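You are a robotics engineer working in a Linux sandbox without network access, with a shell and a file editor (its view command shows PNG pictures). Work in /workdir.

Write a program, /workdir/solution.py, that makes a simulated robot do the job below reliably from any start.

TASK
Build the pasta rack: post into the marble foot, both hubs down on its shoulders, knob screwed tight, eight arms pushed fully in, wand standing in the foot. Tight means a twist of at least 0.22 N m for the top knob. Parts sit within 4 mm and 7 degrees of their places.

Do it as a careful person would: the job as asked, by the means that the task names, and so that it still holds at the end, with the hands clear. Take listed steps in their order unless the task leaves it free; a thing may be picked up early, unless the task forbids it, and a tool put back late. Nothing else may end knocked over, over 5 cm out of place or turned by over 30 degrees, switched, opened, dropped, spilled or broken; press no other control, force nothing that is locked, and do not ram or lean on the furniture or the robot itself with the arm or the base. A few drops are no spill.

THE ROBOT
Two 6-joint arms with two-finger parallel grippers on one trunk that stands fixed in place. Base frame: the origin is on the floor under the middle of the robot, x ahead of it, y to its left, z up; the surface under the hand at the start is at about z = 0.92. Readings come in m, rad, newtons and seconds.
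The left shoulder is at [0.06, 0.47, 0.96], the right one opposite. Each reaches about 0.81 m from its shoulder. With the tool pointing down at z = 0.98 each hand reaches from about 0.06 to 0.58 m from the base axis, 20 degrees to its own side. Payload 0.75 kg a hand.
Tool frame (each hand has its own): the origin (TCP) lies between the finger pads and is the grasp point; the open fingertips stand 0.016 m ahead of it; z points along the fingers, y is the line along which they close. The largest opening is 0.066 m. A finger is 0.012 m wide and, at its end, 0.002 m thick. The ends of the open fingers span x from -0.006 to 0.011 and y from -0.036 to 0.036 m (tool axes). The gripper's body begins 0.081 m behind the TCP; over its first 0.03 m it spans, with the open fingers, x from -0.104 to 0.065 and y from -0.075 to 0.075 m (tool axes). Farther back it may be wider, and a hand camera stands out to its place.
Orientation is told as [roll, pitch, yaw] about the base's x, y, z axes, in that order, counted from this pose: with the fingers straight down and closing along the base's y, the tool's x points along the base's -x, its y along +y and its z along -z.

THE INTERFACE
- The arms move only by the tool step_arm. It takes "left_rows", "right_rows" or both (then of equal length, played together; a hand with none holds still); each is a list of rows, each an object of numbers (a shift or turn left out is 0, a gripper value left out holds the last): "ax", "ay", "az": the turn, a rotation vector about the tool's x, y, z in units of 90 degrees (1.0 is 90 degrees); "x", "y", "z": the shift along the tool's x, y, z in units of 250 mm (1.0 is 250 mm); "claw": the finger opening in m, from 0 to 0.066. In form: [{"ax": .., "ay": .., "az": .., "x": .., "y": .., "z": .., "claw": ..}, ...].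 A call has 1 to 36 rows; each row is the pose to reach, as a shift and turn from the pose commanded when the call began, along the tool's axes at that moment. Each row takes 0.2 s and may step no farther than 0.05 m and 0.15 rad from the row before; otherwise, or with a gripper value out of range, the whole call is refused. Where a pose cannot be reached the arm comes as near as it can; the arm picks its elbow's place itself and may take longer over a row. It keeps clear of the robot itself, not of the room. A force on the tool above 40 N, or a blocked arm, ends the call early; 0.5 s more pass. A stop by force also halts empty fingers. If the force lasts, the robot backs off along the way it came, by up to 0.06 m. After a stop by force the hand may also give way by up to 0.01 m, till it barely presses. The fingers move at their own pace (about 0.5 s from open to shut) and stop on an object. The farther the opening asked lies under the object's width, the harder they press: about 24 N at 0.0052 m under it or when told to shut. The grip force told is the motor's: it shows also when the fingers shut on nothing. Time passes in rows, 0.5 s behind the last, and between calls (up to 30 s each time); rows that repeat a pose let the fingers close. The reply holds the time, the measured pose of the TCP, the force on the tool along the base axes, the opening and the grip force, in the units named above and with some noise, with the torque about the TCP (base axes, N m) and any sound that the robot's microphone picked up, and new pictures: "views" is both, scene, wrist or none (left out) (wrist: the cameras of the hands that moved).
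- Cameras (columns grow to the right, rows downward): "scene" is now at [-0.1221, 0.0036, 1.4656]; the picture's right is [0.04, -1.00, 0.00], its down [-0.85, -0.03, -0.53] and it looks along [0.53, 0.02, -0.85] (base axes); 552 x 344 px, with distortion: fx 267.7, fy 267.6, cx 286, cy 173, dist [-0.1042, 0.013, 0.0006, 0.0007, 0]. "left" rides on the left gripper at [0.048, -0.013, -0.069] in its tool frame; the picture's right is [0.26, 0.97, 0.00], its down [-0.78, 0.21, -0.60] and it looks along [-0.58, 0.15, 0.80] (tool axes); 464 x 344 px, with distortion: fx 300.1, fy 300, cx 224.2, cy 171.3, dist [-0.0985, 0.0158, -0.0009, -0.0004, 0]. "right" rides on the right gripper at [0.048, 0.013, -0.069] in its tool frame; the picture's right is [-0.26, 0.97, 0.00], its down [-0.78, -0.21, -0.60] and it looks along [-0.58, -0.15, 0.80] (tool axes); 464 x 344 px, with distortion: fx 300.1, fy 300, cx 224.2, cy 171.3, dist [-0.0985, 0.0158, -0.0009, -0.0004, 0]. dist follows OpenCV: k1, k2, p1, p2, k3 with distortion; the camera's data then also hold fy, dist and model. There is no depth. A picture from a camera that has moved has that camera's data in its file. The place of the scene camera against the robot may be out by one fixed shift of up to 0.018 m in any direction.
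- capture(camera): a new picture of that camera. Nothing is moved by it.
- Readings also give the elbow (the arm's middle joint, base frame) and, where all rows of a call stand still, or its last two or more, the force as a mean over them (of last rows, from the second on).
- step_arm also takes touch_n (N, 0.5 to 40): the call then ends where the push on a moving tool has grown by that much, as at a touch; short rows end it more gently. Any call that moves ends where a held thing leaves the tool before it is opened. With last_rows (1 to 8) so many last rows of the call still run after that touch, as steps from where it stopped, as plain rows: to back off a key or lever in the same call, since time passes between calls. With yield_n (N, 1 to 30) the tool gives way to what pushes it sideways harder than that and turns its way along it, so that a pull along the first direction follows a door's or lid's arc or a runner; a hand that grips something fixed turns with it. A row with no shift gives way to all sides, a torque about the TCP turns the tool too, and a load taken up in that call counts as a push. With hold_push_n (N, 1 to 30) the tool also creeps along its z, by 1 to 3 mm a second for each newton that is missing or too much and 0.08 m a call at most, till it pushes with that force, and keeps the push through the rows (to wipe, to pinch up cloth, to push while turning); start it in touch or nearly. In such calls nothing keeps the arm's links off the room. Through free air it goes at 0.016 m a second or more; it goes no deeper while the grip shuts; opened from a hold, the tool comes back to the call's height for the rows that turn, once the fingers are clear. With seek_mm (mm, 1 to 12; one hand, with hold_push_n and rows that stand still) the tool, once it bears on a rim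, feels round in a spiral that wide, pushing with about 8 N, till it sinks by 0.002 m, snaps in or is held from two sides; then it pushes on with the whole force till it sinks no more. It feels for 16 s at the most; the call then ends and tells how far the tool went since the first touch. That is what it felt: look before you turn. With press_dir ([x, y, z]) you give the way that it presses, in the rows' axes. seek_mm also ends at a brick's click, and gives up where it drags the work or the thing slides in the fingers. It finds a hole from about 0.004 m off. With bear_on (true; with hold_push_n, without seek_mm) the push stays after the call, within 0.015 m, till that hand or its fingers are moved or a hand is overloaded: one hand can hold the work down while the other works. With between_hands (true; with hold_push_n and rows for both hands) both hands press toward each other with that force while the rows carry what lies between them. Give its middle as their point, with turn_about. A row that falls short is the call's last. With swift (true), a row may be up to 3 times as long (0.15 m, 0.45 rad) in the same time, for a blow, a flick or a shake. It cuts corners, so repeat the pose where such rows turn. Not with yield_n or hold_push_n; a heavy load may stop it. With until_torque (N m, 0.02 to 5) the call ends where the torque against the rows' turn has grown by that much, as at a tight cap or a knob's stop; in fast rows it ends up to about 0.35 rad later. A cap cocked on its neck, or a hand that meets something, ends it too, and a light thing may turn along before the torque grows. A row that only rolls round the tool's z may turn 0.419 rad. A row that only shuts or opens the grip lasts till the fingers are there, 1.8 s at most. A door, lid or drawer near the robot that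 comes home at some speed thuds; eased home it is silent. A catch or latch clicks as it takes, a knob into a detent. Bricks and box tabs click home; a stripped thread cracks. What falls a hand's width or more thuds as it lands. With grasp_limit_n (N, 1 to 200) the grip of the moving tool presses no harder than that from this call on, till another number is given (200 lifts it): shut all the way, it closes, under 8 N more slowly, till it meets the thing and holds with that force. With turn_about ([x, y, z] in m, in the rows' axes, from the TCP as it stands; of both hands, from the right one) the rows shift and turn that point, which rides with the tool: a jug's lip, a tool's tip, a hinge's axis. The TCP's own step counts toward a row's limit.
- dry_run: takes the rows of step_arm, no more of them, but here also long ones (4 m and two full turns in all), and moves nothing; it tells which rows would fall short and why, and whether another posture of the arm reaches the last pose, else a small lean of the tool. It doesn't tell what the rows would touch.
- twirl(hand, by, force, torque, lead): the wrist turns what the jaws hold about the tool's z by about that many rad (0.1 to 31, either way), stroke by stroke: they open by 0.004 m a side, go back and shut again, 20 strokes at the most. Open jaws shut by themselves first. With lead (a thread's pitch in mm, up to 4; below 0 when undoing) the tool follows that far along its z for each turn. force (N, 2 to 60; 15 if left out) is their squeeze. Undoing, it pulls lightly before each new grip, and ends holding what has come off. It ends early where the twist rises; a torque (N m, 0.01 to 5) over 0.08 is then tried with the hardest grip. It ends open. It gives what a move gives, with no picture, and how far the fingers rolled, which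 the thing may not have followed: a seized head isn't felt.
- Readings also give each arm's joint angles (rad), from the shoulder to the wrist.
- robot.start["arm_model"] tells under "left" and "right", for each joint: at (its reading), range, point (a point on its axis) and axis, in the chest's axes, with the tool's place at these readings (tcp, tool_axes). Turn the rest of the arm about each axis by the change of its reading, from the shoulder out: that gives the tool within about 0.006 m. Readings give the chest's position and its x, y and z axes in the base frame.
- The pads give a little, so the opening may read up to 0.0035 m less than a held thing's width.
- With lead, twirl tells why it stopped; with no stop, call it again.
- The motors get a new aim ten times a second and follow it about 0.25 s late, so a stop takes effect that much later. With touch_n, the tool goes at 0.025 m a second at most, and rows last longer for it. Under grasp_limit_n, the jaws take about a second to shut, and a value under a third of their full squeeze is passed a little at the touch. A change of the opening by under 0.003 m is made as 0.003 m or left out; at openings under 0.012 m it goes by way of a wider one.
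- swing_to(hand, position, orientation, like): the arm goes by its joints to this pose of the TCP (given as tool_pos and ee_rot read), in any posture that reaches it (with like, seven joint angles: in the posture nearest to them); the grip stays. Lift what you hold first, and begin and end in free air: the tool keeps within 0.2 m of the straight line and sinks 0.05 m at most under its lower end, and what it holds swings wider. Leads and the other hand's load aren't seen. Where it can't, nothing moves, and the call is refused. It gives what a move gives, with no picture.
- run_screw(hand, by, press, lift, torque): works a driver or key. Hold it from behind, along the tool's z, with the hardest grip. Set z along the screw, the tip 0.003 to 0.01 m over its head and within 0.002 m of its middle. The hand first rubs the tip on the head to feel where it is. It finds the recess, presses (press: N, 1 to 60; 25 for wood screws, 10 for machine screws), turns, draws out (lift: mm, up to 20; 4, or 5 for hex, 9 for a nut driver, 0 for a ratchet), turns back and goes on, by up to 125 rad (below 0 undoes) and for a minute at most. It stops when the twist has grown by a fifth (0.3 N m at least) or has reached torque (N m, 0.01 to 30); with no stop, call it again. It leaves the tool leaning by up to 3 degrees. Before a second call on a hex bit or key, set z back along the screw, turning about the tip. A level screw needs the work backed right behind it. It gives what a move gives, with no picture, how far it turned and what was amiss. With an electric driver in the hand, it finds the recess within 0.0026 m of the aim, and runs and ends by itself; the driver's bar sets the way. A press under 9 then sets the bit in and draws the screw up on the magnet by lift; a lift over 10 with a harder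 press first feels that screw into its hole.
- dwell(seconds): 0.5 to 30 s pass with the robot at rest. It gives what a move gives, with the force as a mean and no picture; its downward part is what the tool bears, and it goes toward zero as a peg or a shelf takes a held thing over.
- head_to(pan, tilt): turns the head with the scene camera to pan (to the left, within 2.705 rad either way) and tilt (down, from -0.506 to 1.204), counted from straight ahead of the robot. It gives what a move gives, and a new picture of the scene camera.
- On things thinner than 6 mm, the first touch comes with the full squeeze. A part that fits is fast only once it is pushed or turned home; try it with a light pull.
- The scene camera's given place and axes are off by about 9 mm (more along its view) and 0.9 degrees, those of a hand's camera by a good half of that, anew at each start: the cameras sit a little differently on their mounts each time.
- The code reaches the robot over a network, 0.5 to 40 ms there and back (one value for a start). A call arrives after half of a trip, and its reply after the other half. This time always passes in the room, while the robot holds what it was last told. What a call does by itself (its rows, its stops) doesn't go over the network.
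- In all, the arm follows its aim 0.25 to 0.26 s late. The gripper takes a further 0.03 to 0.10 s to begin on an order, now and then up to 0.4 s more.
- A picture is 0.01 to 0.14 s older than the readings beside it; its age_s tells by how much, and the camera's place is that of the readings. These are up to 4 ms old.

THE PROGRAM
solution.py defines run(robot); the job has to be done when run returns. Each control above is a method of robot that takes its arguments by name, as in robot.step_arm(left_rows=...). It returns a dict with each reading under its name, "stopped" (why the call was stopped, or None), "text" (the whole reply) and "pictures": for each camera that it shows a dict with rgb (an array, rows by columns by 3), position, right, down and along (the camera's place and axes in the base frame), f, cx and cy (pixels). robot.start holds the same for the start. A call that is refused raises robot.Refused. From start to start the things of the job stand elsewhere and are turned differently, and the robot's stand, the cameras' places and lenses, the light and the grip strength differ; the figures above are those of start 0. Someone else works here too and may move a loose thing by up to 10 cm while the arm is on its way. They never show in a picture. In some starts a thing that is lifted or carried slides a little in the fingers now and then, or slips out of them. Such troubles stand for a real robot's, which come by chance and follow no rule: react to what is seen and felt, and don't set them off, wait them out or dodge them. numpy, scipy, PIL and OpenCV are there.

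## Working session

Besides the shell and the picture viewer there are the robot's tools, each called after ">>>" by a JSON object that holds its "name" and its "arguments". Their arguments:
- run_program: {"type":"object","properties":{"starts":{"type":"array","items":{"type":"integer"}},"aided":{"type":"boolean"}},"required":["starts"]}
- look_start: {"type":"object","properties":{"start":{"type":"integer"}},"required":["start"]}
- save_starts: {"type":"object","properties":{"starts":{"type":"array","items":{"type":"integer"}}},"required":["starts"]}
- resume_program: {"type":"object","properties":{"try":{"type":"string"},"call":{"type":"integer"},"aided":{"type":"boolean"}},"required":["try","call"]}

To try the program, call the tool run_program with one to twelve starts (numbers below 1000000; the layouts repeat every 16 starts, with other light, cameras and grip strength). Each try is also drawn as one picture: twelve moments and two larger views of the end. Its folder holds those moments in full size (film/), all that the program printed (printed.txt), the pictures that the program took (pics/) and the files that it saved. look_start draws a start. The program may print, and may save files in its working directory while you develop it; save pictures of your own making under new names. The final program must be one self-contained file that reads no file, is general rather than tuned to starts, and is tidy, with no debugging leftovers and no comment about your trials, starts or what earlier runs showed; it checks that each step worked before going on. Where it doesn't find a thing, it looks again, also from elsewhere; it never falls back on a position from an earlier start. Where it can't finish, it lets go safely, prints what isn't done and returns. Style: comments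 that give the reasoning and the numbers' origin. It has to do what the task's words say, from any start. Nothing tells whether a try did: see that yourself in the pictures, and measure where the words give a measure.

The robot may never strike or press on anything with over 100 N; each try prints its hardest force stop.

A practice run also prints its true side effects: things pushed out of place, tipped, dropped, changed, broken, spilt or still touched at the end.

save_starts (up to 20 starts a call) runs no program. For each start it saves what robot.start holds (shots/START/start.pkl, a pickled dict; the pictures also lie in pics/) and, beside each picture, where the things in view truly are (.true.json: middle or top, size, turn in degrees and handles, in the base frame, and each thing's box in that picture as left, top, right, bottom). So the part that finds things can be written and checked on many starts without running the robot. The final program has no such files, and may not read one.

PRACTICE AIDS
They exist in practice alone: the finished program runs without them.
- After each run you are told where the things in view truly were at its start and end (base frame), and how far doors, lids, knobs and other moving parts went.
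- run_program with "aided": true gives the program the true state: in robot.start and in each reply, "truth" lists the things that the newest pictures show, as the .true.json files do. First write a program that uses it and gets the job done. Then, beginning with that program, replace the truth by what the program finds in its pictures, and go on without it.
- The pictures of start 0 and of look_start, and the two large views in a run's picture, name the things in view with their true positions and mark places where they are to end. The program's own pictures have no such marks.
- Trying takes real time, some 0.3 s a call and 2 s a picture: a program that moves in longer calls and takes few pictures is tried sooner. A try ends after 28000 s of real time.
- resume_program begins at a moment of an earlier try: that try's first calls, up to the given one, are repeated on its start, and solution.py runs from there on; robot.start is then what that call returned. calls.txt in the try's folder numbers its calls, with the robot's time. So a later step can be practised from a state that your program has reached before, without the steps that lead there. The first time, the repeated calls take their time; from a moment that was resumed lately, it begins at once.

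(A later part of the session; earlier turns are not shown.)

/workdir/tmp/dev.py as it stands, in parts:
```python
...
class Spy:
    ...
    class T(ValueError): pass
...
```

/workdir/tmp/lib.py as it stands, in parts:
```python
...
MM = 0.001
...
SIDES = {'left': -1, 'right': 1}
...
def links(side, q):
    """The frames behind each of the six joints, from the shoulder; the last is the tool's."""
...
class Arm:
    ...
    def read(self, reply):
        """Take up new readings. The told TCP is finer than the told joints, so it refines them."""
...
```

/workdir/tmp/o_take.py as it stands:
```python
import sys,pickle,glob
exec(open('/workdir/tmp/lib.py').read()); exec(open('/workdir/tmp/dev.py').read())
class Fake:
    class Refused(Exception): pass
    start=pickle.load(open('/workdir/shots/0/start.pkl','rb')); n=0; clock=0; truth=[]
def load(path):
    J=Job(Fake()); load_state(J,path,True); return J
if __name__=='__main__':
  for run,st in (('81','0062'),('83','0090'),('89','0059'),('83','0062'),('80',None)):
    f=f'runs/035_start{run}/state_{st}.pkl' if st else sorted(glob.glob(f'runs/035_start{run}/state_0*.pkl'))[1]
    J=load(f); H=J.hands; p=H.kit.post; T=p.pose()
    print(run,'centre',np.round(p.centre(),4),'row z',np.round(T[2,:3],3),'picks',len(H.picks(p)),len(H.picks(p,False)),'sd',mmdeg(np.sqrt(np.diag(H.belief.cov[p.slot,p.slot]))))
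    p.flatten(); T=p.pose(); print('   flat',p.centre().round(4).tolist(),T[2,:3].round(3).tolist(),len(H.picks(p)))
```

```bash
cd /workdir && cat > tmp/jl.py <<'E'
exec(open('/workdir/tmp/o_take.py').read().split("if __name__")[0])
def records(path):
    out=[]
    with open(path,'rb') as f:
        while True:
            try: out.append(pickle.load(f))
            except EOFError: return out
def show(recs,side=None):
    np.set_printoptions(precision=0,suppress=True,linewidth=220,formatter={'float':lambda x:f'{x:5.0f}'})
    for r in recs:
        s=SIDES[r['arm']]; g=r['goal']; T=lambda q: links(s,q)[-1][:3,3]
        e=(T(r['q'])-T(g))/MM if g is not None else np.zeros(3)
        print(r['n'],r['arm'][0],f"{'/'.join(r['by'][:2]):22.22s}",len(r['aims']),'want',((g if g is not None else r['q0'])-r['q0'])[:3]*1e3,'did',(r['q']-r['q0'])[:3]*1e3,'daim',(r['aims'][-1]-r['aim0'])[:3]*1e3,'q-aim',(r['q']-r['aims'][-1])[:3]*1e3,'ed',r['edges'][:,1]*1e3,r['edges'][:,2]*1e3,'err',e)
if __name__=='__main__':
    R=records(sys.argv[1]); show([r for r in R if int(sys.argv[2])<=r['n']<=int(sys.argv[3])])
E
python3 tmp/jl.py runs/040_start111/joints.pkl 290 400; python3 - <<'E'
exec(open('/workdir/tmp/jl.py').read().split("if __name__")[0])
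R=records('/workdir/runs/040_start111/joints.pkl'); print([np.round(r['q'],2) for r in R if r['n'] in(300,330,345)])
E
```

```text
290 r travel/go              19 want [ 1153   236  -112] did [ 1154   242  -107] daim [ 1154   257  -124] q-aim [   -8    -3    16] ed [   -4     5] [   -4    -2] err [    0     2    -4]
292 r travel/go              30 want [ -410   376   151] did [ -407   378   152] daim [ -410   373   170] q-aim [   -5     2    -2] ed [   -1     7] [   -2     1] err [   -2     3    -4]
294 l glide/creep            4 want [    3   -43   111] did [    3   -26    96] daim [    6   -64   110] q-aim [   -2    51   -17] ed [    3     3] [   -1    -6] err [    3    -3    -6]
295 l glide/creep            3 want [    0   -18    15] did [    0   -12    18] daim [    0    -5     5] q-aim [   -2    44    -3] ed [    4     8] [   -5    -8] err [    0    -2    -4]
296 l glide/creep            3 want [    0    -5    -2] did [    0    -4    -2] daim [    0    -2   -12] q-aim [   -1    42     7] ed [    4     9] [   -5    -7] err [    0    -0    -2]
297 l glide/creep            3 want [   -0   -20    54] did [    0   -15    52] daim [    0   -18    66] q-aim [   -1    45    -7] ed [    4    10] [   -5    -7] err [    1    -1    -2]
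298 l glide/creep            2 want [   -0    -4     2] did [    0    -2     1] daim [    0    -1     1] q-aim [   -1    45    -6] ed [    5    11] [   -5    -7] err [    1    -0    -1]
299 l glide/creep            2 want [   -0    -3     0] did [   -2    -5     8] daim [   -6    -1     0] q-aim [    3    40     2] ed [    5    12] [   -5    -7] err [    1     1    -1]
300 r travel/go              7 want [    4   -87   153] did [    8   -86   156] daim [    7  -116   157] q-aim [   -2    34     1] ed [    0     8] [   -1     1] err [   -2     1    -1]
302 r travel/go              8 want [   46   117    13] did [   50   114    17] daim [   48   149    14] q-aim [   -0    -1     4] ed [    0     8] [    1     2] err [   -1     1    -1]
304 l glide/line_up          2 want [    3     1     4] did [   -0    -0     2] daim [    7    30    12] q-aim [   -5     8    -6] ed [    5    11] [   -3    -7] err [    1     1     1]
305 l glide/line_up          2 want [    4     2     2] did [    2     2    -0] daim [    2     1     1] q-aim [   -5     9    -7] ed [    4    11] [   -4    -7] err [    1     0     1]
306 l glide/line_up          2 want [    1    -0     2] did [    1    -0     5] daim [    1   -34     1] q-aim [   -4    42    -3] ed [    4    11] [   -6    -7] err [   -0    -1    -1]
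307 l glide/line_up          2 want [   -0    -0    -3] did [   -1    -1     1] daim [   -8     0   -12] q-aim [    3    41    10] ed [    4    11] [   -4    -7] err [    1     0    -0]
308 l glide/line_up          2 want [    1     1    -3] did [    0     0    -3] daim [    8    33    -2] q-aim [   -5     8     8] ed [    4    11] [   -4    -5] err [   -0     0    -1]
309 l glide/line_up          2 want [    1     1     0] did [    4     0     0] daim [    0     0     0] q-aim [   -2     8     8] ed [    3    11] [   -4    -5] err [   -1    -0    -0]
310 l glide/line_up          2 want [   -3     0     0] did [   -5     1    -4] daim [   -8     0     0] q-aim [    1     8     4] ed [    3    11] [   -4    -5] err [    1     1     2]
311 l glide/line_up          2 want [    2    -0     4] did [    0     3    -2] daim [    6     0    13] q-aim [   -5    11   -11] ed [    3    11] [   -4    -5] err [    1    -0     1]
312 l glide/creep            2 want [    2    -7    19] did [    5    -1    14] daim [    1   -38    16] q-aim [   -1    48   -14] ed [    3    11] [   -8    -5] err [   -0    -2    -1]
313 l glide/creep            2 want [   -3    -6     5] did [   -2    -2     5] daim [   -6    -2     1] q-aim [    3    47   -10] ed [    3    13] [  -10    -5] err [    0    -1    -1]
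314 l glide/creep            2 want [   -1    -3     0] did [   -0    -3     4] daim [   -0    -1     0] q-aim [    3    45    -7] ed [    3    14] [  -10    -5] err [    0     1    -2]
315 l glide/creep            2 want [   -1    -5    13] did [   -0    -4    16] daim [   -0    -5    16] q-aim [    3    46    -7] ed [    3    14] [   -9    -5] err [    0    -0    -2]
316 l glide/creep            2 want [   -0    -6    14] did [   -0    -7    21] daim [   -0    -5    16] q-aim [    3    44    -1] ed [    3    15] [   -8    -5] err [   -0    -1    -1]
317 l glide/creep            2 want [   -0     1    -7] did [   -1     1    -8] daim [    0    37   -17] q-aim [    2     8     7] ed [    3    14] [   -6    -5] err [    0     0     0]
318 l glide/creep            2 want [    0    -5    17] did [    1    -1    13] daim [    6   -41    30] q-aim [   -3    49   -10] ed [    3    14] [   -6    -6] err [    0    -1    -1]
319 l glide/creep            2 want [   -1    -4     4] did [   -3    -2     1] daim [   -6    -1     1] q-aim [    1    48   -10] ed [    3    15] [   -7    -6] err [    0    -1    -1]
320 l glide/creep            2 want [    2    -3     7] did [    5    -5    12] daim [    6    -2     5] q-aim [   -0    45    -3] ed [    3    16] [   -8    -6] err [   -1    -1    -0]
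321 l glide/creep            2 want [   -3     2    -5] did [   -2    -1     0] daim [   -5    38   -16] q-aim [    3     6    13] ed [    3    15] [   -6    -6] err [   -0    -0    -0]
323 l glide/push_home        3 want [   -1    -5    19] did [   -0    -9    16] daim [   -0   -45    39] q-aim [    3    42    -9] ed [    3    15] [   -6    -4] err [   -1     1     4]
325 l glide/push_home        1 want [   -0     7    -6] did [   -0    -1     2] daim [   -0    41   -25] q-aim [    3    -0    18] ed [    3    15] [   -6    -4] err [   -0     2     2]
326 l fingers                3 want [    0     0     0] did [   -0     2    -2] daim [    0     0     0] q-aim [    3     2    16] ed [    3    15] [   -6    -4] err [    0     0     0]
327 l glide/let_go           7 want [   41  -143   125] did [   42  -153   138] daim [   46  -185   148] q-aim [   -2    33     6] ed [    3    15] [   -6    -4] err [   -1     2     0]
328 r travel/go              19 want [  -13   -35    88] did [  -14   -35    88] daim [  -14   -64    96] q-aim [    2    33     2] ed [   -1     7] [    3     4] err [   -1     0     0]
330 l travel/go              26 want [-1182  -658   637] did [-1191  -668   633] daim [-1186  -653   645] q-aim [   -6    16    -3] ed [    0     9] [    1    -1] err [   -2     1     3]
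332 r travel/go              38 want [  -92   375 -1367] did [  -94   374 -1358] daim [  -89   403 -1364] q-aim [   -4     2    12] ed [   -1     7] [    3     4] err [    1    -1    -2]
334 r glide/tighten          5 want [   92    95   -97] did [   93    96  -107] daim [   91    93  -106] q-aim [   -2     5    11] ed [   -2     6] [    8     8] err [   -0    -1     1]
335 r swing_back/tighten     2 want [   -1    -1    10] did [    2     2    -2] daim [   -5   -35    15] q-aim [    5    42    -6] ed [   -2     6] [    6     2] err [   -0     1     2]
336 r glide/settle           2 want [   -3    -3    12] did [   -2     1     5] daim [   -2    -2     7] q-aim [    4    44    -8] ed [   -2     8] [   -1     1] err [    1     1    -0]
337 r rehearse/tighten       1 want [   17   -74   125] did [   14   -65   114] daim [   24   -72   122] q-aim [   -5    51   -16] ed [   -2    10] [   -5     1] err [    1     1    -1]
338 r rehearse/tighten       1 want [   22   -64   101] did [   20   -58    97] daim [   20   -55    90] q-aim [   -5    48    -9] ed [   -2    10] [   -5     1] err [    1     1    -1]
339 r rehearse/tighten       1 want [   25   -52    75] did [   23   -48    73] daim [   23   -46    71] q-aim [   -5    45    -7] ed [   -2    10] [   -5     1] err [   -0     0    -1]
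340 r rehearse/tighten       1 want [   28   -42    60] did [   27   -40    60] daim [   25   -38    58] q-aim [   -4    43    -5] ed [   -2    10] [   -5     1] err [   -0     0    -1]
341 r rehearse/tighten       1 want [   28   -34    47] did [   25   -31    44] daim [   27   -32    47] q-aim [   -6    43    -8] ed [   -2    10] [   -5     1] err [   -0    -0    -1]
342 r rehearse/tighten       1 want [   32   -28    40] did [   29   -31    48] daim [   30   -26    37] q-aim [   -6    38     3] ed [   -2    10] [   -5     1] err [   -1    -0    -1]
343 r rehearse/tighten       1 want [   35   -18    21] did [   33   -21    31] daim [   31   -20    29] q-aim [   -5    37     5] ed [   -2    10] [   -5     1] err [   -1    -0    -2]
344 r rehearse/tighten       1 want [   35   -12    10] did [   31   -16    22] daim [   33   -14    20] q-aim [   -6    36     7] ed [   -2    10] [   -5     1] err [   -1    -1    -2]
345 r rehearse/tighten       1 want [   37    -5     0] did [   36   -11     7] daim [   34    -9     0] q-aim [   -4    33    14] ed [   -2    10] [   -5     1] err [   -2    -0     3]
346 r rehearse/tighten       1 want [   36     3    -2] did [   32     1    -1] daim [   34    34    -2] q-aim [   -6     0    15] ed [   -2    10] [   -5     1] err [   -1     0     3]
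347 r rehearse/tighten       1 want [   38     4    -3] did [   36     6    -1] daim [   34     2    -3] q-aim [   -5     5    16] ed [   -2    10] [   -5     1] err [   -1     2    -3]
348 r rehearse/tighten       1 want [   36     5   -12] did [   33     6    -7] daim [   34     8   -10] q-aim [   -6     3    20] ed [   -2    10] [   -5     1] err [   -0     1    -3]
349 r rehearse/tighten       1 want [   36    13   -23] did [   35    13   -18] daim [   33    13   -18] q-aim [   -4     3    20] ed [   -2    10] [   -5     1] err [   -1     1    -4]
350 r rehearse/tighten       1 want [   33    19   -32] did [   31    19   -32] daim [   32    19   -26] q-aim [   -4     3    15] ed [   -2    10] [   -5     1] err [   -1     1    -3]
351 r rehearse/tighten       1 want [   32    24   -35] did [   30    25   -34] daim [   30    24   -35] q-aim [   -4     3    15] ed [   -2    10] [   -5     1] err [   -1     1    -2]
352 r rehearse/tighten       1 want [   29    30   -45] did [   27    30   -44] daim [   28    30   -44] q-aim [   -5     3    16] ed [   -2    10] [   -5     1] err [   -1     1    -3]
353 r rehearse/tighten       1 want [   28    37   -56] did [   28    35   -49] daim [   26    36   -55] q-aim [   -3     2    21] ed [   -2    10] [   -5     1] err [   -1     1    -3]
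354 r rehearse/tighten       1 want [   24    46   -74] did [   22    45   -71] daim [   23    44   -67] q-aim [   -5     3    17] ed [   -2    10] [   -5     1] err [   -1     1    -3]
355 r rehearse/tighten       1 want [   23    54   -86] did [   21    50   -77] daim [   21    52   -84] q-aim [   -4     1    24] ed [   -2    10] [   -5     1] err [   -1     1    -4]
356 r rehearse/tighten       1 want [   20    69  -118] did [   20    64  -105] daim [   18    65  -108] q-aim [   -3    -1    28] ed [   -2    10] [   -5     1] err [   -1     2    -4]
357 r rehearse/tighten       1 want [   16    97  -173] did [   14    88  -153] daim [   16    90  -159] q-aim [   -4    -3    34] ed [   -2    10] [   -5     1] err [   -1     2    -3]
358 r swing_back/rehearse    13 want [ -568   -62   101] did [ -568   -71   118] daim [ -576   -71   120] q-aim [    4    -4    32] ed [   -2    10] [   -5     1] err [   -1    -0     0]
359 r fingers                4 want [    0     0     0] did [   -2     9   -16] daim [    0     0     0] q-aim [    2     5    16] ed [   -7     6] [    3    12] err [    0     0     0]
360 r stroke                 4 want [    0     0     0] did [   86  -217   349] daim [   93  -251   367] q-aim [   -5    40    -2] ed [   -7     6] [    3    12] err [    0     0     0]
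361 r stroke                 4 want [    0     0     0] did [  125   -87   122] daim [  124   -85   120] q-aim [   -4    38     0] ed [   -7     6] [    3    12] err [    0     0     0]
362 r stroke                 4 want [    0     0     0] did [  139    -2     5] daim [  136    30    -8] q-aim [   -1     5    13] ed [   -7     6] [    3    12] err [    0     0     0]
363 r stroke                 4 want [    0     0     0] did [  120    80  -108] daim [  122    86  -118] q-aim [   -4    -2    24] ed [   -7     6] [    3    12] err [    0     0     0]
364 r stroke                 4 want [    0     0     0] did [   86   194  -309] daim [   85   200  -321] q-aim [   -3    -7    36] ed [   -7     6] [    3    12] err [    0     0     0]
365 r stroke                 1 want [    0     0     0] did [   17   110  -195] daim [   17    90  -158] q-aim [   -2    13    -1] ed [   -7     6] [    3    12] err [    0     0     0]
366 r fingers                3 want [    0     0     0] did [    1     6    12] daim [    0     0     0] q-aim [   -1    18    10] ed [   -7     6] [    3    12] err [    0     0     0]
367 r swing_back/stroke      13 want [ -572   -85   125] did [ -574   -86   126] daim [ -578   -67   110] q-aim [    2    -1    26] ed [   -7     6] [    3    12] err [    0    -1     0]
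368 r fingers                4 want [    0     0     0] did [   -0     2    -4] daim [    0     0     0] q-aim [    2     1    22] ed [   -7     6] [    3    12] err [    0     0     0]
369 r stroke                 4 want [    0     0     0] did [   87  -216   348] daim [   94  -256   377] q-aim [   -5    41    -7] ed [   -7     6] [    3    12] err [    0     0     0]
370 r stroke                 4 want [    0     0     0] did [  123   -89   125] daim [  124   -85   120] q-aim [   -6    37    -1] ed [   -7     6] [    3    12] err [    0     0     0]
371 r stroke                 4 want [    0     0     0] did [  138    -2     7] daim [  136    30    -8] q-aim [   -4     5    14] ed [   -7     6] [    3    12] err [    0     0     0]
372 r stroke                 4 want [    0     0     0] did [  123    80  -108] daim [  122    86  -118] q-aim [   -3    -1    24] ed [   -7     6] [    3    12] err [    0     0     0]
373 r stroke                 4 want [    0     0     0] did [   86   201  -323] daim [   85   200  -321] q-aim [   -2     0    22] ed [   -7     6] [    3    12] err [    0     0     0]
374 r stroke                 1 want [    0     0     0] did [   18    98  -168] daim [   17    90  -157] q-aim [   -1     8    11] ed [   -7     6] [    3    12] err [    0     0     0]
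375 r fingers                3 want [    0     0     0] did [    0     5    -9] daim [    0     0     0] q-aim [   -1    13     2] ed [   -7     6] [    3    12] err [    0     0     0]
376 r swing_back/stroke      13 want [ -573   -79   132] did [ -573   -76   125] daim [ -576   -66   109] q-aim [    2     3    18] ed [   -7     6] [    3    12] err [   -0    -0     0]
377 r fingers                4 want [    0     0     0] did [   -0     1    -2] daim [    0     0     0] q-aim [    2     4    16] ed [   -5     8] [   -0     7] err [    0     0     0]
378 r stroke                 4 want [    0     0     0] did [   86  -219   356] daim [   92  -256   376] q-aim [   -4    40    -4] ed [   -5     8] [   -0     7] err [    0     0     0]
379 r stroke                 4 want [    0     0     0] did [  124   -87   125] daim [  124   -85   120] q-aim [   -4    38     1] ed [   -5     8] [   -0     7] err [    0     0     0]
380 r stroke                 4 want [    0     0     0] did [  135    -8    11] daim [  136    30    -8] q-aim [   -6    -0    19] ed [   -5     8] [   -0     7] err [    0     0     0]
381 r stroke                 4 want [    0     0     0] did [  124    84  -113] daim [  122    86  -118] q-aim [   -4    -2    24] ed [   -5     8] [   -0     7] err [    0     0     0]
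382 r stroke                 4 want [    0     0     0] did [   86   206  -332] daim [   85   199  -320] q-aim [   -3     5    12] ed [   -5     8] [   -0     7] err [    0     0     0]
383 r stroke                 1 want [    0     0     0] did [   15    78  -133] daim [   17    89  -156] q-aim [   -5    -6    35] ed [   -5     8] [   -0     7] err [    0     0     0]
384 r fingers                3 want [    0     0     0] did [    1    10   -17] daim [    0     0     0] q-aim [   -4     3    18] ed [   -5     8] [   -0     7] err [    0     0     0]
385 r swing_back/stroke      13 want [ -570   -70   116] did [ -568   -73   117] daim [ -576   -68   113] q-aim [    4    -1    23] ed [   -5     8] [   -0     7] err [   -0    -0     1]
386 r fingers                4 want [    0     0     0] did [   -2     9   -14] daim [    0     0     0] q-aim [    2     7     9] ed [   -7     6] [    1     9] err [    0     0     0]
387 r stroke                 4 want [    0     0     0] did [   84  -220   355] daim [   92  -253   370] q-aim [   -6    40    -7] ed [   -7     6] [    1     9] err [    0     0     0]
388 r stroke                 4 want [    0     0     0] did [  125   -86   120] daim [  124   -85   119] q-aim [   -5    39    -6] ed [   -7     6] [    1     9] err [    0     0     0]
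389 r stroke                 4 want [    0     0     0] did [  137    -3     9] daim [  136    30    -8] q-aim [   -4     5    11] ed [   -7     6] [    1     9] err [    0     0     0]
390 r stroke                 4 want [    0     0     0] did [  123    77  -104] daim [  122    86  -118] q-aim [   -3    -4    25] ed [   -7     6] [    1     9] err [    0     0     0]
391 r stroke                 4 want [    0     0     0] did [   84   199  -317] daim [   85   199  -319] q-aim [   -4    -4    26] ed [   -7     6] [    1     9] err [    0     0     0]
392 r stroke                 1 want [    0     0     0] did [   17    92  -159] daim [   17    89  -155] q-aim [   -4    -0    22] ed [   -7     6] [    1     9] err [    0     0     0]
393 r fingers                3 want [    0     0     0] did [    1     4    -8] daim [    0     0     0] q-aim [   -4     4    13] ed [   -7     6] [    1     9] err [    0     0     0]
394 r swing_back/stroke      13 want [ -570   -70   120] did [ -568   -72   126] daim [ -577   -66   111] q-aim [    4    -2    28] ed [   -7     6] [    1     9] err [   -0     1    -1]
395 r fingers                4 want [    0     0     0] did [   -2     6   -11] daim [    0     0     0] q-aim [    2     4    17] ed [   -8     5] [    3    12] err [    0     0     0]
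396 r stroke                 4 want [    0     0     0] did [   86  -217   348] daim [   93  -254   370] q-aim [   -5    41    -6] ed [   -8     5] [    3    12] err [    0     0     0]
397 r stroke                 4 want [    0     0     0] did [  124   -86   122] daim [  124   -85   119] q-aim [   -4    40    -3] ed [   -8     5] [    3    12] err [    0     0     0]
398 r stroke                 4 want [    0     0     0] did [  138    -5     7] daim [  136    30    -8] q-aim [   -3     5    12] ed [   -8     5] [    3    12] err [    0     0     0]
399 r stroke                 4 want [    0     0     0] did [  123    81  -108] daim [  122    86  -118] q-aim [   -2    -0    21] ed [   -8     5] [    3    12] err [    0     0     0]
400 r stroke                 4 want [    0     0     0] did [   84   198  -314] daim [   85   199  -318] q-aim [   -3    -1    26] ed [   -8     5] [    3    12] err [    0     0     0]Traceback (most recent call last):
  File "<stdin>", line 1, in <module>
  File "<string>", line 1
    exec(open('/workdir/tmp/o_take.py').read().split("
                                                     ^
SyntaxError: unterminated string literal (detected at line 1)
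```

```bash
cd /workdir && cat src/k_screwing.py && cat build.py
```

```text
# ---------------------------------------------------------------------------------------------
# Screwing the knob on. No hand reaches over the post's top, so it is turned from the side, in
# strokes: the hand swings round the post, opens and swings back.
# ---------------------------------------------------------------------------------------------

class Screwing:
    STEP = 4 * DEG
    PITCH = 1 * MM
    # The task asks for 0.22 N m. The twist is read to some 0.05 N m; the pads slip at about 0.35.
    ASKED, TIGHT = 0.22, 0.35
    GRIPS = grips(32, 48, [((0, 0, 27), 4, slanted(a), (0, 1, 0), 0) for a in (50, 60, 70, 80)])

    def __init__(self, hands):
        self.hands, self.motion, self.knob = hands, hands.motion, hands.kit.knob
        self.height = min(self.knob.offset()[2], 0)
        arcs = [(arm, grip, *self.arc(arm, grip)) for arm in hands.arms for grip in self.GRIPS.poses]
        self.arm, self.grip, self.angles, self.postures = max(arcs, key=lambda arc: len(arc[2]) * (1 + hands.whim * hands.random.normal()))
        if len(self.angles) < 6:
            raise Stuck('neither hand can swing round the knob')

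    def axis(self):
        return self.knob.seat.parent.pose() @ self.knob.seat.local

    def tool(self, angles, press=0.0):
        return self.axis() @ pose((self.height - press) * UP) @ turn('z', angles) @ self.grip

    def arc(self, arm, grip):
        """The longest clockwise swing with this grip: the angles, and the postures along it."""
        angles = -np.arange(0, 2 * np.pi, self.STEP)
        space = self.hands.space(arm, self.GRIPS.opening, (), without=[self.knob], alone=True)
        tools = self.axis() @ turn('z', angles) @ grip
        q = np.array([arm.solve(shifted(tools, height * UP)) for height in (-(THREAD + 2) * MM, 2 * MM)])
        fine = (arm.ease(q) > 0.08).all(0)
        fine[fine] = space.gaps(q[0][fine], fine=3) > 0.012
        best = [], []
        for first, wrist in zip(*np.nonzero(fine & (arm.ease(arm.solve(tools @ BACK)) > 0))):
            order = (first + np.arange(30)) % len(angles)
            steady = fine[order, wrist] & (abs(np.diff(q[0, order, wrist], axis=0, prepend=q[0, order[:1], wrist])).max(1) < 0.25)
            count = np.append(steady, False).argmin()
            if count > len(best[0]):
                best = angles[first] - self.STEP * np.arange(count), q[0, order[:count], wrist]
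        return best

    def path(self, angles, press=0.0):
        path = [self.arm.q]
        for T in self.tool(angles, press):
            path.append(self.hands.posture(self.arm, T, path[-1]))
        return np.array(path[1:])

    def swing_back(self, index):
        self.motion.follow(self.arm, self.path(np.append(self.angles[index:0:-2], self.angles[0])), hold=1)
        self.motion.settle(self.arm, self.tool(self.angles[0]), 1.2 * MM, tries=3)

    def rehearse(self):
        """Swing with open fingers. Gives, for each angle, what the joints' friction makes the twist
        read, and how far they trail their aims. The strokes go by those lags: till the thread has
        caught, a hand that strays upward by 7 mm lifts the knob off its stud."""
        twists, lags = np.zeros(len(self.angles)), np.zeros((len(self.angles), 6))
        for k in range(1, len(self.angles)):
            self.motion.follow(self.arm, self.path(self.angles[k:k + 1]), learn=0)
            twists[k], lags[k] = self.arm.moment[2], self.arm.q - self.arm.aim
        self.swing_back(len(self.angles) - 1)
        return twists, lags

    def stroke(self, idle, lags):
        """Gives the most twist that was felt, and the angle at which the knob held firm (or None)."""
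        arm, index, twists = self.arm, 0, [0.0]
        self.motion.fingers(arm, 0.0, 4)
        width, firm = arm.width, False
        if abs(width + 1.5 * MM - self.GRIPS.width) > 3 * MM:
            raise Stuck(f'the fingers shut to {width / MM:.0f} mm, not on the knob')
        while index < len(self.angles) - 1 and not firm:
            ahead = np.arange(index + 1, len(self.angles))[:4 if twists[-1] < 0.15 else 1]
            self.motion.play(arm, self.path(self.angles[ahead], 1.5 * MM) - lags[ahead])
            index = int(ahead[-1])
            twists.append(arm.moment[2] - idle[index])
            # A knob that holds against the pads rolls out between them, so the grip narrows.
            firm = twists[-1] > self.TIGHT or arm.width < width - 1.5 * MM
        self.motion.fingers(arm, self.GRIPS.opening)
        self.height = max(self.height - self.PITCH * index * self.STEP / (2 * np.pi), -THREAD * MM)
        self.knob.lodge(self.knob.seat, self.height, 2 * MM)
        self.swing_back(index)
        return max(twists), index * self.STEP if firm else None

    def tighten(self):
        """Turn till the knob holds firm in two strokes running, the second time at once."""
        hands, arm = self.hands, self.arm
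        hands.make_room(arm, self.postures, self.GRIPS.opening)
        hands.go(arm, hands.posture(arm, self.tool(self.angles[0]) @ BACK, self.postures[0]), self.GRIPS.opening)
        hands.sighted(arm, self.knob)
        arm.opening = self.GRIPS.opening
        self.motion.glide(arm, self.tool(self.angles[0]))
        self.swing_back(0)
        idle, lags = self.rehearse()
        felt = []
        for _ in range(int(1.5 * THREAD * MM / self.PITCH * 2 * np.pi / np.ptp(self.angles)) + 4):
            twist, firm = self.stroke(idle, lags)
            felt = felt + [twist] if firm else []
            if len(felt) > 1 and firm < 45 * DEG and max(felt) > self.ASKED + 0.05:
                hands.let_go(arm)
                return max(felt)
        hands.let_go(arm)
        raise Stuck('the knob does not come tight')
"""python3 build.py [dev_main]  -> solution.py (dev: imports the library, runs tmp/<dev_main>.py)"""
import sys,glob
src='\n\n'.join(open(f).read().rstrip('\n')+'\n' for f in sorted(glob.glob('/workdir/src/*.py')))
open('/workdir/tmp/lib.py','w').write(src)
if len(sys.argv)>1:
    if sys.argv[1]=='final': open('/workdir/solution.py','w').write(src)
    else: open('/workdir/solution.py','w').write(src+'\n\n'+open('/workdir/tmp/dev.py').read()+'\n\n'+open(f'/workdir/tmp/{sys.argv[1]}.py').read())
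```

```bash
cd /workdir && cat src/e_motion.py
```

```text
# ---------------------------------------------------------------------------------------------
# Moving. A joint stands still while its aim moves within a band of friction, and trails the aim
# by that band's edge. So every aim is set ahead by the edge, and the edges are learnt as it goes.
# ---------------------------------------------------------------------------------------------

class Motion:
    BAND = np.array([0.002, 0.013, 0.007, 0.002, 0.004, 0.002])     # half its width, in rad
    STILL = 0.00015 / SWEEP

    def __init__(self, robot, arms):
        self.robot, self.arms = robot, arms
        self.reply = None
        self.edges = {arm: np.zeros((2, 6)) for arm in arms}        # learnt, going up and down
        self.ways = {arm: np.zeros(6) for arm in arms}
        self.take(robot.start)

    def take(self, reply):
        self.reply = reply
        for arm in self.arms:
            arm.read(reply)

    def lag(self, arm, q, ways):
        """Reading minus aim for joints that have last moved these ways (1, -1 or 0: not known)."""
        _, _, fore, rolled, _, tool = links(arm.side, q)
        out = [float(f[:3, 3] @ turn('z', arm.side * q[0])[:3, 0]) for f in (fore, rolled, tool)]
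        sag = np.array([0, 0.02 * out[0] + 0.02 * out[1] + 0.012 * out[2], 0.0065, 0, 0, 0])
        up, down = self.edges[arm]
        return sag - ways * self.BAND + (up + down) / 2 + ways * (up - down) / 2

    def told_pose(self, arm, q):
        return arm.shoulder @ links(arm.side, q)[-1]

    def sync(self, arm):
        """Make the aim known again: swing_to is the one call that takes it outright."""
        aim = np.clip(arm.q - self.lag(arm, arm.q, np.zeros(6)), LOWEST, HIGHEST)
        T = self.told_pose(arm, aim)
        angles = Rotation.from_matrix(T[:3, :3] @ FINGERS_DOWN).as_euler('xyz')
        try:
            self.take(self.robot.swing_to(hand=arm.name, position=T[:3, 3].tolist(), orientation=angles.tolist(),
                                          like=np.insert(aim, 2, 0.0).tolist()))
        except self.robot.Refused:
            aim = arm.q.copy()      # which is where a stop leaves it
        arm.aim, self.ways[arm] = aim, np.zeros(6)

    def play(self, arm, aims, **options):
        """Send joint aims as rows, split to stay under 0.05 m and 0.15 rad a row and 36 a call."""
        rows = [arm.aim]
        for aim in aims:
            step = twist_between(self.told_pose(arm, rows[-1]), self.told_pose(arm, aim))
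            count = int(max(norm(step[:3]) / 0.04, norm(step[3:]) / 0.125, abs(aim - rows[-1]).max() / 0.16)) + 1
            rows += list(np.linspace(rows[-1], aim, count + 1)[1:])
        views = options.pop('views', 'none')
        for first in range(1, len(rows), 36):
            batch = np.array(rows[first:first + 36])
            steps = twist_between(self.told_pose(arm, arm.aim), self.told_pose(arm, batch))
            steps /= [0.25] * 3 + [np.pi / 2] * 3
            sent = [dict(zip(('x', 'y', 'z', 'ax', 'ay', 'az'), step.tolist()), claw=arm.claw) for step in steps]
            self.take(self.robot.step_arm(**{arm.name + '_rows': sent}, **options,
                                          views=views if first + 36 >= len(rows) else 'none'))
            arm.aim = batch[-1]
            short = any(key.startswith(arm.name + ' hand') for key in self.reply)
            if self.reply['stopped'] or short or abs(arm.q - arm.aim).max() > 0.3:
                arm.aim, self.ways[arm] = None, np.zeros(6)
                raise Stuck(f'the {arm.name} arm was stopped: {self.reply["stopped"] or "out of reach"}')

    def follow(self, arm, path, hold=0, learn=0.6, **options):
        """Lead the joints through these readings, one row each, then hold still for some rows."""
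        if arm.aim is None:
            self.sync(arm)
        at, aim, ways, aims = arm.q, arm.aim, self.ways[arm], []
        for q in path:
            moves = abs(q - at) > self.STILL
            ways = np.where(moves, np.sign(q - at), ways)
            aim, at = np.where(moves, q - self.lag(arm, q, ways), aim), np.where(moves, q, at)
            aims.append(aim)
        moved, travel = at != arm.q, norm(at - arm.q)
        self.play(arm, aims + [aim] * hold, **options)
        self.ways[arm] = ways
        surprise = np.where(moved, arm.q - aim - self.lag(arm, arm.q, ways), 0) * learn
        # After a long way the sag has changed, which moves both edges; else only the one in use.
        shared = min(travel / 0.5, 0.7)
        self.edges[arm] += surprise * np.array([np.where(ways > 0, 1, shared), np.where(ways < 0, 1, shared)])
        self.edges[arm] = np.clip(self.edges[arm], -0.025, 0.025)

    def travel(self, arm, way, **options):
        """Go along a planned way, with a halt at each corner so that it isn't cut."""
        path = []
        for a, b in zip(way, way[1:]):
            tools = self.told_pose(arm, np.linspace(a, b, 9))
            steps = twist_between(tools[:-1], tools[1:])
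            count = int(8 * max(norm(steps[:, :3]).max() / 0.036, norm(steps[:, 3:]).max() / 0.115)) + 2
            path += [a + (b - a) * t for t in np.r_[0.3, 1:count, count - 0.3, count, count] / count]
        self.follow(arm, path, **options)

    def line(self, arm, goal, step):
        """Readings along the straight way to a true pose, in steps (m) of at most this length."""
        start = arm.pose()
        whole = twist_between(start, goal)
        count = int(max(norm(whole[:3]), 0.2 * norm(whole[3:])) / step) + 1
        path = [arm.q]
        for T in twisted(start, np.arange(1, count + 1)[:, None] / count * whole):
            path.append(arm.solve_near(T, path[-1]))
        if np.isnan(path).any():
            raise Stuck(f'the {arm.name} arm cannot go straight to its goal')
        return path[1:]

    def glide(self, arm, goal, step=0.012, **options):
        self.follow(arm, self.line(arm, goal, step), **options)

    def miss(self, arm, goal, point=(0, 0, 0)):
        """How far a point that rides with the tool is from its goal; 1 degree counts as 1.5 mm."""
        tool = arm.pose()
        return max(norm(carry(tool, point) - carry(goal, point)), norm(twist_between(tool, goal)[3:]) * 1.5 * MM / DEG)

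    def settle(self, arm, goal, within=0.4 * MM, point=(0, 0, 0), tries=5):
        for _ in range(tries):
            if self.miss(arm, goal, point) < within:
                break
            self.glide(arm, goal, hold=1)

    def fingers(self, arm, width, rows=3, **options):
        if arm.aim is None:
            self.sync(arm)
        arm.claw = float(np.clip(width, 0, WIDE_OPEN))
        self.play(arm, [arm.aim] * rows, **options)
```

```bash
cd /workdir && cat src/l_job.py && cat tmp/k4.py && cat tmp/ed.py
```

```text
# ---------------------------------------------------------------------------------------------
# The job. What is to do next is read off the parts' state, so a setback only undoes its own step.
# ---------------------------------------------------------------------------------------------

class Job:
    TRIES = 12      # for each step; a rod is set straight half as often at the most

    def __init__(self, robot):
        self.hands = Hands(robot)
        self.kit, self.eyes, self.motion, self.arms = self.hands.kit, self.hands.eyes, self.hands.motion, self.hands.arms
        self.calibrated, self.failures, self.straightened = set(), Counter(), Counter()
        # A ValueError comes of numbers that make no sense, such as a pose out of reach.
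        self.troubles = (Stuck, robot.Refused, ValueError)

    def todo(self):
        """The parts that aren't home yet, each with its seat, in the task's order."""
        kit = self.kit
        # The rods lie on the right, and a hand has to get at them from above: so the ones nearest
        # to the rack are taken first, and the holes on that side are filled last. A rod that has
        # fallen may lie across others and goes before them, unless it gives trouble.
        holes = [hole for hole in kit.holes if not any(rod.seat is hole for rod in kit.rods)]
        if kit.dark.seat:
            holes.sort(key=lambda hole: -(hole.parent.pose() @ hole.local)[:3, 2] @ (0.7, 0.7, 0))
        rods = sorted((rod for rod in kit.rods if not rod.home),
                      key=lambda rod: (not rod.seat, rod.parent not in self.arms, self.failures[rod] // 3, rod.parent is kit.rest))
        pairs = [(part, kit.seats[part]) for part in (kit.post, kit.pale, kit.dark, kit.knob)]
        pairs += [(rod, rod.seat or holes.pop(0)) for rod in rods] + [(kit.wand, kit.seats[kit.wand])]
        return [(part, seat) for part, seat in pairs if not part.home]

    def build(self):
        setbacks = Counter()
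        while max(setbacks.values(), default=0) < self.TRIES:
            step, part = len(self.todo()), None
            self.hands.whim = min(0.15 * setbacks[step], 0.5)
            try:
                self.loosen_up()
                if setbacks[step] == self.TRIES // 2:
                    self.unload()       # a new grip changes every posture that follows
                self.get_ready()
                if not step:
                    return self.inspect()
                part, seat = self.todo()[0]
                self.fit(part, seat)
            except self.troubles as trouble:
                print(f'Setback: {trouble}.')
                setbacks[step] += 1
                self.failures[part] += 1
                if isinstance(trouble, Lost):
                    self.doubt(trouble.thing)

    # ----- getting ready, from any state that a setback may have left -----

    def loosen_up(self):
        """Notice what has slipped out, and take the fingers off what they aren't to hold."""
        hands = self.hands
        hands.kept_free = []
        for arm in self.arms:
            for part in hands.held(arm):
                if not hands.holds(arm):
                    part.drop()
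            if not hands.held(arm):
                self.motion.fingers(arm, max(arm.claw, arm.opening))
                hands.back_off(arm, 0.012)

    def unload(self):
        for part in self.kit.parts:
            if part.parent in self.arms:
                self.hands.put_down(part)

    def get_ready(self):
        hands = self.hands
        if not self.eyes.head.known:
            # Pan 0 and tilt 0.72 show all of the table that the arms reach.
            self.motion.take(hands.robot.head_to(pan=0.0, tilt=0.72))
            self.eyes.place_head(self.motion.reply['pictures']['scene'])
        for arm in self.arms:
            if arm not in self.calibrated:
                self.search([self.kit.foot])
                self.calibrate(arm)
        # The loose parts are up to 38 mm high; none is left when the wand is to be watched from low down.
        hands.headroom = 0.042 if len(self.todo()) > 1 else 0.0
        for part in self.kit.parts:
            if part.sought and part.parent in self.arms:
                part.sought = False
                hands.examine(part)
        self.search(self.kit.parts)

    def doubt(self, thing):
        """A thing wasn't seen. One that belongs to the rack has only shifted; another is searched for."""
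        if thing.seat or (thing is self.kit.foot and self.kit.post.seat):
            for member in thing.joined():
                member.loosen(3)
        else:
            thing.sought = True

    def search(self, needed):
        """Find those of these parts that are missing, first with the head's camera, then with the hands'."""
        if not any(part.missing for part in needed):
            return
        self.go_home()
        strays = [part for part in needed if part.sought and part.known and part.grips]
        view = self.eyes.capture(self.eyes.head)
        self.scan(view, [part for part in self.kit.parts if part not in strays])
        # From that far it can't be told how a stray part lies, only where the hands should look first.
        take_back = self.eyes.remember()
        hints = [part.centre() for part in strays if find(self.eyes, view, part, stray=True)]
        take_back()
        views = self.hand_views(hints + [part.centre() for part in strays] + hints)
        while any(part.missing for part in needed) and (view := next(views, None)):
            self.scan(view, [part for part in self.kit.parts if part not in strays])
            take_back = self.eyes.remember()
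            found = next((part for part in strays if part.sought and find(self.eyes, view, part, stray=True)), None)
            if found and self.hands.survey(view.eye, found):
                found.flatten()
            elif found:
                take_back()
        # One that was missed in its seat, but lies nowhere else, is looked for there again.
        for part in strays:
            part.sought &= not part.seat
        if any(part.missing for part in needed):
            raise Stuck('not found: ' + ', '.join(part.name for part in needed if part.missing))

    def scan(self, view, parts):
        """Search one view for those of these parts that are sought."""
        for part in parts:
            if part.sought and find(self.eyes, view, part):
                for rod in self.kit.rods[::-1]:
                    if rod.parent is part:
                        self.eyes.measure(view, rod)

    def hand_views(self, first):
        """Views from above of these points, and then of all the table."""
        hands = self.hands
        grid = [(x, way * y, TABLE) for x, y in ((0.35, 0.1), (0.5, 0.1), (0.35, 0.35), (0.52, 0.35), (0.35, 0.55)) for way in (-1, 1)]
        for point in np.array(first + grid):
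            arm = self.arm_at(point)
            postures = self.high_viewpoints(arm, point)
            if len(postures):
                steepness = -(arm.pose(postures) @ arm.lens())[:, 2, 2]
                hands.go_to_look(arm, postures[(steepness + 0.1 * hands.random.normal(size=len(postures))).argmax()])
                yield self.eyes.capture(arm)

    def arm_at(self, point):
        return self.arms[int(point[1] < 0)]

    def high_viewpoints(self, arm, point):
        """An arm that isn't calibrated yet may be 30 mm off, so these keep well clear."""
        postures = self.hands.viewpoints(arm, point, (0.26, 0.32), 200)
        return postures[self.hands.space(arm, WIDE_OPEN).gaps(postures) > 0.035] if len(postures) else postures

    def calibrate(self, arm):
        """Learn an arm's errors by looking at the foot, and at parts on its own side, in five
        unlike postures. If the foot isn't met, a wrong fit has come before: all is taken back."""
        hands, foot = self.hands, self.kit.foot
        near = sorted((part for part in self.kit.parts if not part.missing and part.stuff),
                      key=lambda part: norm(part.centre() - arm.shoulder[:3, 3]))
        take_back, past = self.eyes.remember(), [arm.q]
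        for target in (foot, foot, near[min(2, len(near) - 1)], foot, near[0]):
            postures = self.high_viewpoints(arm, target.centre())
            if not len(postures):
                continue
            unlike = np.argsort(np.min([abs(postures - q) @ SWEEP for q in past], 0))
            hands.go(arm, postures[unlike[int(0.7 * len(unlike)) * (len(past) > 1)]], WIDE_OPEN)
            past.append(arm.q)
            if not self.eyes.look(arm, [target], 0) and target is foot:
                take_back()
                raise Lost(foot)
        hands.go(arm, HOME, shoo=False)
        self.calibrated.add(arm)

    # ----- the steps -----

    def fit(self, part, seat):
        if part.seat is None:
            fitting = Fitting(self.hands, part, seat, self.hands.fetch(part, seat))
            fitting.stage()
            fitting.insert(seat.gates)
        if not self.sits(part):
            self.push_again(part)
            if not self.sits(part):
                raise Stuck(f'the {part.name} stands proud of its seat')
        if part is self.kit.knob:
            self.tighten()
        part.home = True

    def tighten(self):
        kit = self.kit
        twist = Screwing(self.hands).tighten()
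        # The twist turns post and hubs as far as their square holes let them, and maybe the foot.
        for turned in (kit.foot, kit.post, kit.pale, kit.dark):
            turned.loosen(3)
        kit.knob.lodge(kit.knob.seat, -THREAD * MM, 2 * MM)
        if not self.sits(kit.knob, -THREAD * MM):
            raise Stuck('the knob is firm, but not down on the hub')
        print(f'The knob held against {twist:.2f} N m.')

    def push_again(self, part):
        """Grip a part that stands proud of its seat, and push it on."""
        seat, choice = part.seat, max(self.hands.picks(part, level=False), key=lambda choice: choice.score, default=None)
        if not choice:
            raise Stuck(f'neither hand can get at the {part.name}')
        self.hands.take(part, choice)
        fitting = Fitting(self.hands, part, seat, choice._replace(tool=seat.parent.pose() @ seat.local @ inverse(part.local())))
        fitting.insert([gate for gate in seat.gates if gate < fitting.height() + 3 * MM])

    def sits(self, part, height=0.0):
        """Look whether a part is down to this height in its seat, well within the task's 4 mm and 7
        degrees. A look may take something behind the part for its end, so it takes two to say no."""
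        hands, seat, near = self.hands, part.seat, self.arm_at(part.centre())
        low, half = min(part.offset()[2], height), seat.gates[0] / 2
        noes = []
        for eye, where, doubt in ((near, low, 2 * MM), (near, low + 2 * MM, 3 * MM), (hands.other(near), half, half)):
            part.lodge(seat, where, doubt)
            shown = part in hands.watch(eye, part, seat.parent, part.centre(), 0.7 * MM, anew=where > low)
            if shown and hands.belief.cov[part.slot, part.slot][2, 2] < (1.5 * MM) ** 2:
                if part.offset()[2] < height + 2.5 * MM and norm(part.offset()[3:5]) < 6 * DEG:
                    return True
                noes.append(part.offset()[2])
                if len(noes) == 2:
                    return False
        part.lodge(seat, max(noes, default=low), 2 * MM)
        if not noes:
            part.sought = True
            raise Stuck(f'the {part.name} does not show in its seat')
        return False

    def inspect(self):
        """Each push has jolted the rods that were in before, so see that all are still in place."""
        touched = True
        while touched:
            touched, crooked = False, []
            for rod in sorted(self.kit.rods, key=lambda rod: heading(rod.pose()[:3, 2])):
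                if not self.sits(rod):
                    raise Stuck(f'the {rod.name} has come out a little')
                rod.home = True
                if self.is_crooked(rod):
                    crooked.append(rod)
                    self.straightened[rod] += 1
                    touched |= self.straightened[rod] <= self.TRIES // 2 and self.straighten(rod)
        for rod in crooked:
            print(f'The {rod.name} is in its hole, but could not be set quite straight.')

    def is_crooked(self, rod):
        """A rod has 3.3 degrees of play in its hole and hangs down by that, which puts its middle 3.3 mm
        low, and lower still if it isn't fully in. Of the task's 4 mm that leaves 2.2 mm to the side or
        1.5 mm outward; 0.6 mm of each is kept for the cameras' error. Near that, look more closely."""
        def share():
            _, side, out = rod.offset()[:3] / MM
            return np.hypot(side / 1.6, max(out - 0.9, 0) / 0.9)    # one that is fully in shows as 0.9 mm out
        if 0.7 < share() < 1.5:
            self.hands.watch(self.arm_at(rod.centre()), rod, rod.parent, rod.centre(), 0.5 * MM, anew=True)
        return share() > 1

    def straighten(self, rod):
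        """Pinch a seated rod lightly, swing it straight and slide it home; gives whether a hand gets there. It is
        kept within its play all along, so that the rack isn't rocked and the other rods stay as they are."""
        hands, placed, choices = self.hands, rod.pose(), []
        lift = 2.5 * MM * UP        # it hangs at the lower end of its play
        for arm in self.arms:
            space = hands.space(arm, PINCHES.opening, (), touched=[rod], alone=True)
            tools = shifted(placed @ spins(48)[:, None] @ PINCHES.poses, lift)
            choices += hands.choices(arm, PINCHES, tools, lambda T: [(T @ BACK, space), (T, space)]).values()
        choice = max(choices, key=lambda choice: choice.score, default=None)
        if not choice:
            return False
        hands.approach(rod, choice)
        choice = hands.close_in(rod, choice._replace(placed=placed))
        try:
            self.motion.fingers(choice.arm, 6.5 * MM, 4)        # 3.5 mm under its width, for half the full squeeze
            pinched = hands.between_pads(rod, choice._replace(placed=shifted(choice.placed, lift)))
            # The hand may stop a little short, so the way in is made longer by a third.
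            straight = twisted(rod.parent.pose() @ rod.seat.local, rod.offset() * [1, 0, -1 / 3, 0, 1, 0])
            self.motion.settle(choice.arm, shifted(straight, lift) @ inverse(pinched), 0.7 * MM, tries=4)
        finally:
            rod.parent.loosen(1)
            hands.let_go(choice.arm)
        return True

    def go_home(self):
        for arm in self.arms:
            self.hands.go(arm, HOME, None if self.hands.held(arm) else WIDE_OPEN)

    def finish(self):
        """Put down what is still held, get the hands clear, and tell what isn't done."""
        for step in (self.loosen_up, self.unload, self.go_home):
            for _ in range(3):
                try:
                    step()
                    break
                except self.troubles as trouble:
                    print(f'Setback: {trouble}.')
        for part, _ in self.todo():
            print(f'Not done: the {part.name}.')


def run(robot):
    job = Job(robot)
    job.build()
    job.finish()
def watch_strokes(R,J,old=False):
    """Logs the hand's error against the arc after each call of the rehearsal and the strokes."""
    M=J.hands.motion; op=M.play; cur={}
    def play(arm,aims,**k):
        op(arm,aims,**k); S=cur.get('S')
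        if S and sys._getframe(1).f_code.co_name==cur['by'] and (cur['by']=='stroke' or sys._getframe(2).f_code.co_name=='rehearse'):
            i=int(np.argmin([norm(twist_between(arm.pose(),T)[3:]) for T in S.tool(S.angles)])); T=S.tool(S.angles[i])
            p=carry(inverse(T),carry(S.axis(),(0,0,0.027+S.height))); e=(carry(arm.pose(),p)-carry(T,p))/MM
            cur['e'].append((norm(e[:2]),e[2]))
    M.play=play
    for name,by in(('rehearse','follow'),('stroke','stroke')):
        def wrap(f,name=name,by=by):
            def g(s,*a):
                cur.update(S=s,by=by,e=[])
                try: return f(s,*a)
                finally:
                    e=np.array(cur['e']).reshape(-1,2); cur['S']=None
                    log(R,f'ERR {name} up {np.round(e[:,1],1).tolist()} side {np.round(e[:,0],1).tolist()}')
            return g
        setattr(Screwing,name,wrap(getattr(Screwing,name)))
def main(R,J):
    watch_strokes(R,J); J.build(); J.finish()
def run(robot):
    dev_run(robot,main=main)
def sub(p,*pairs):
    p='/workdir/'+p; s=open(p).read()
    for a,b in pairs:
        assert a in s,(p,a); s=s.replace(a,b)
    open(p,'w').write(s)
def between(p,a,b,new):
    p='/workdir/'+p; s=open(p).read(); i=s.index(a); j=len(s) if b is None else s.index(b,i)
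    open(p,'w').write(s[:i]+new+s[j:])
```

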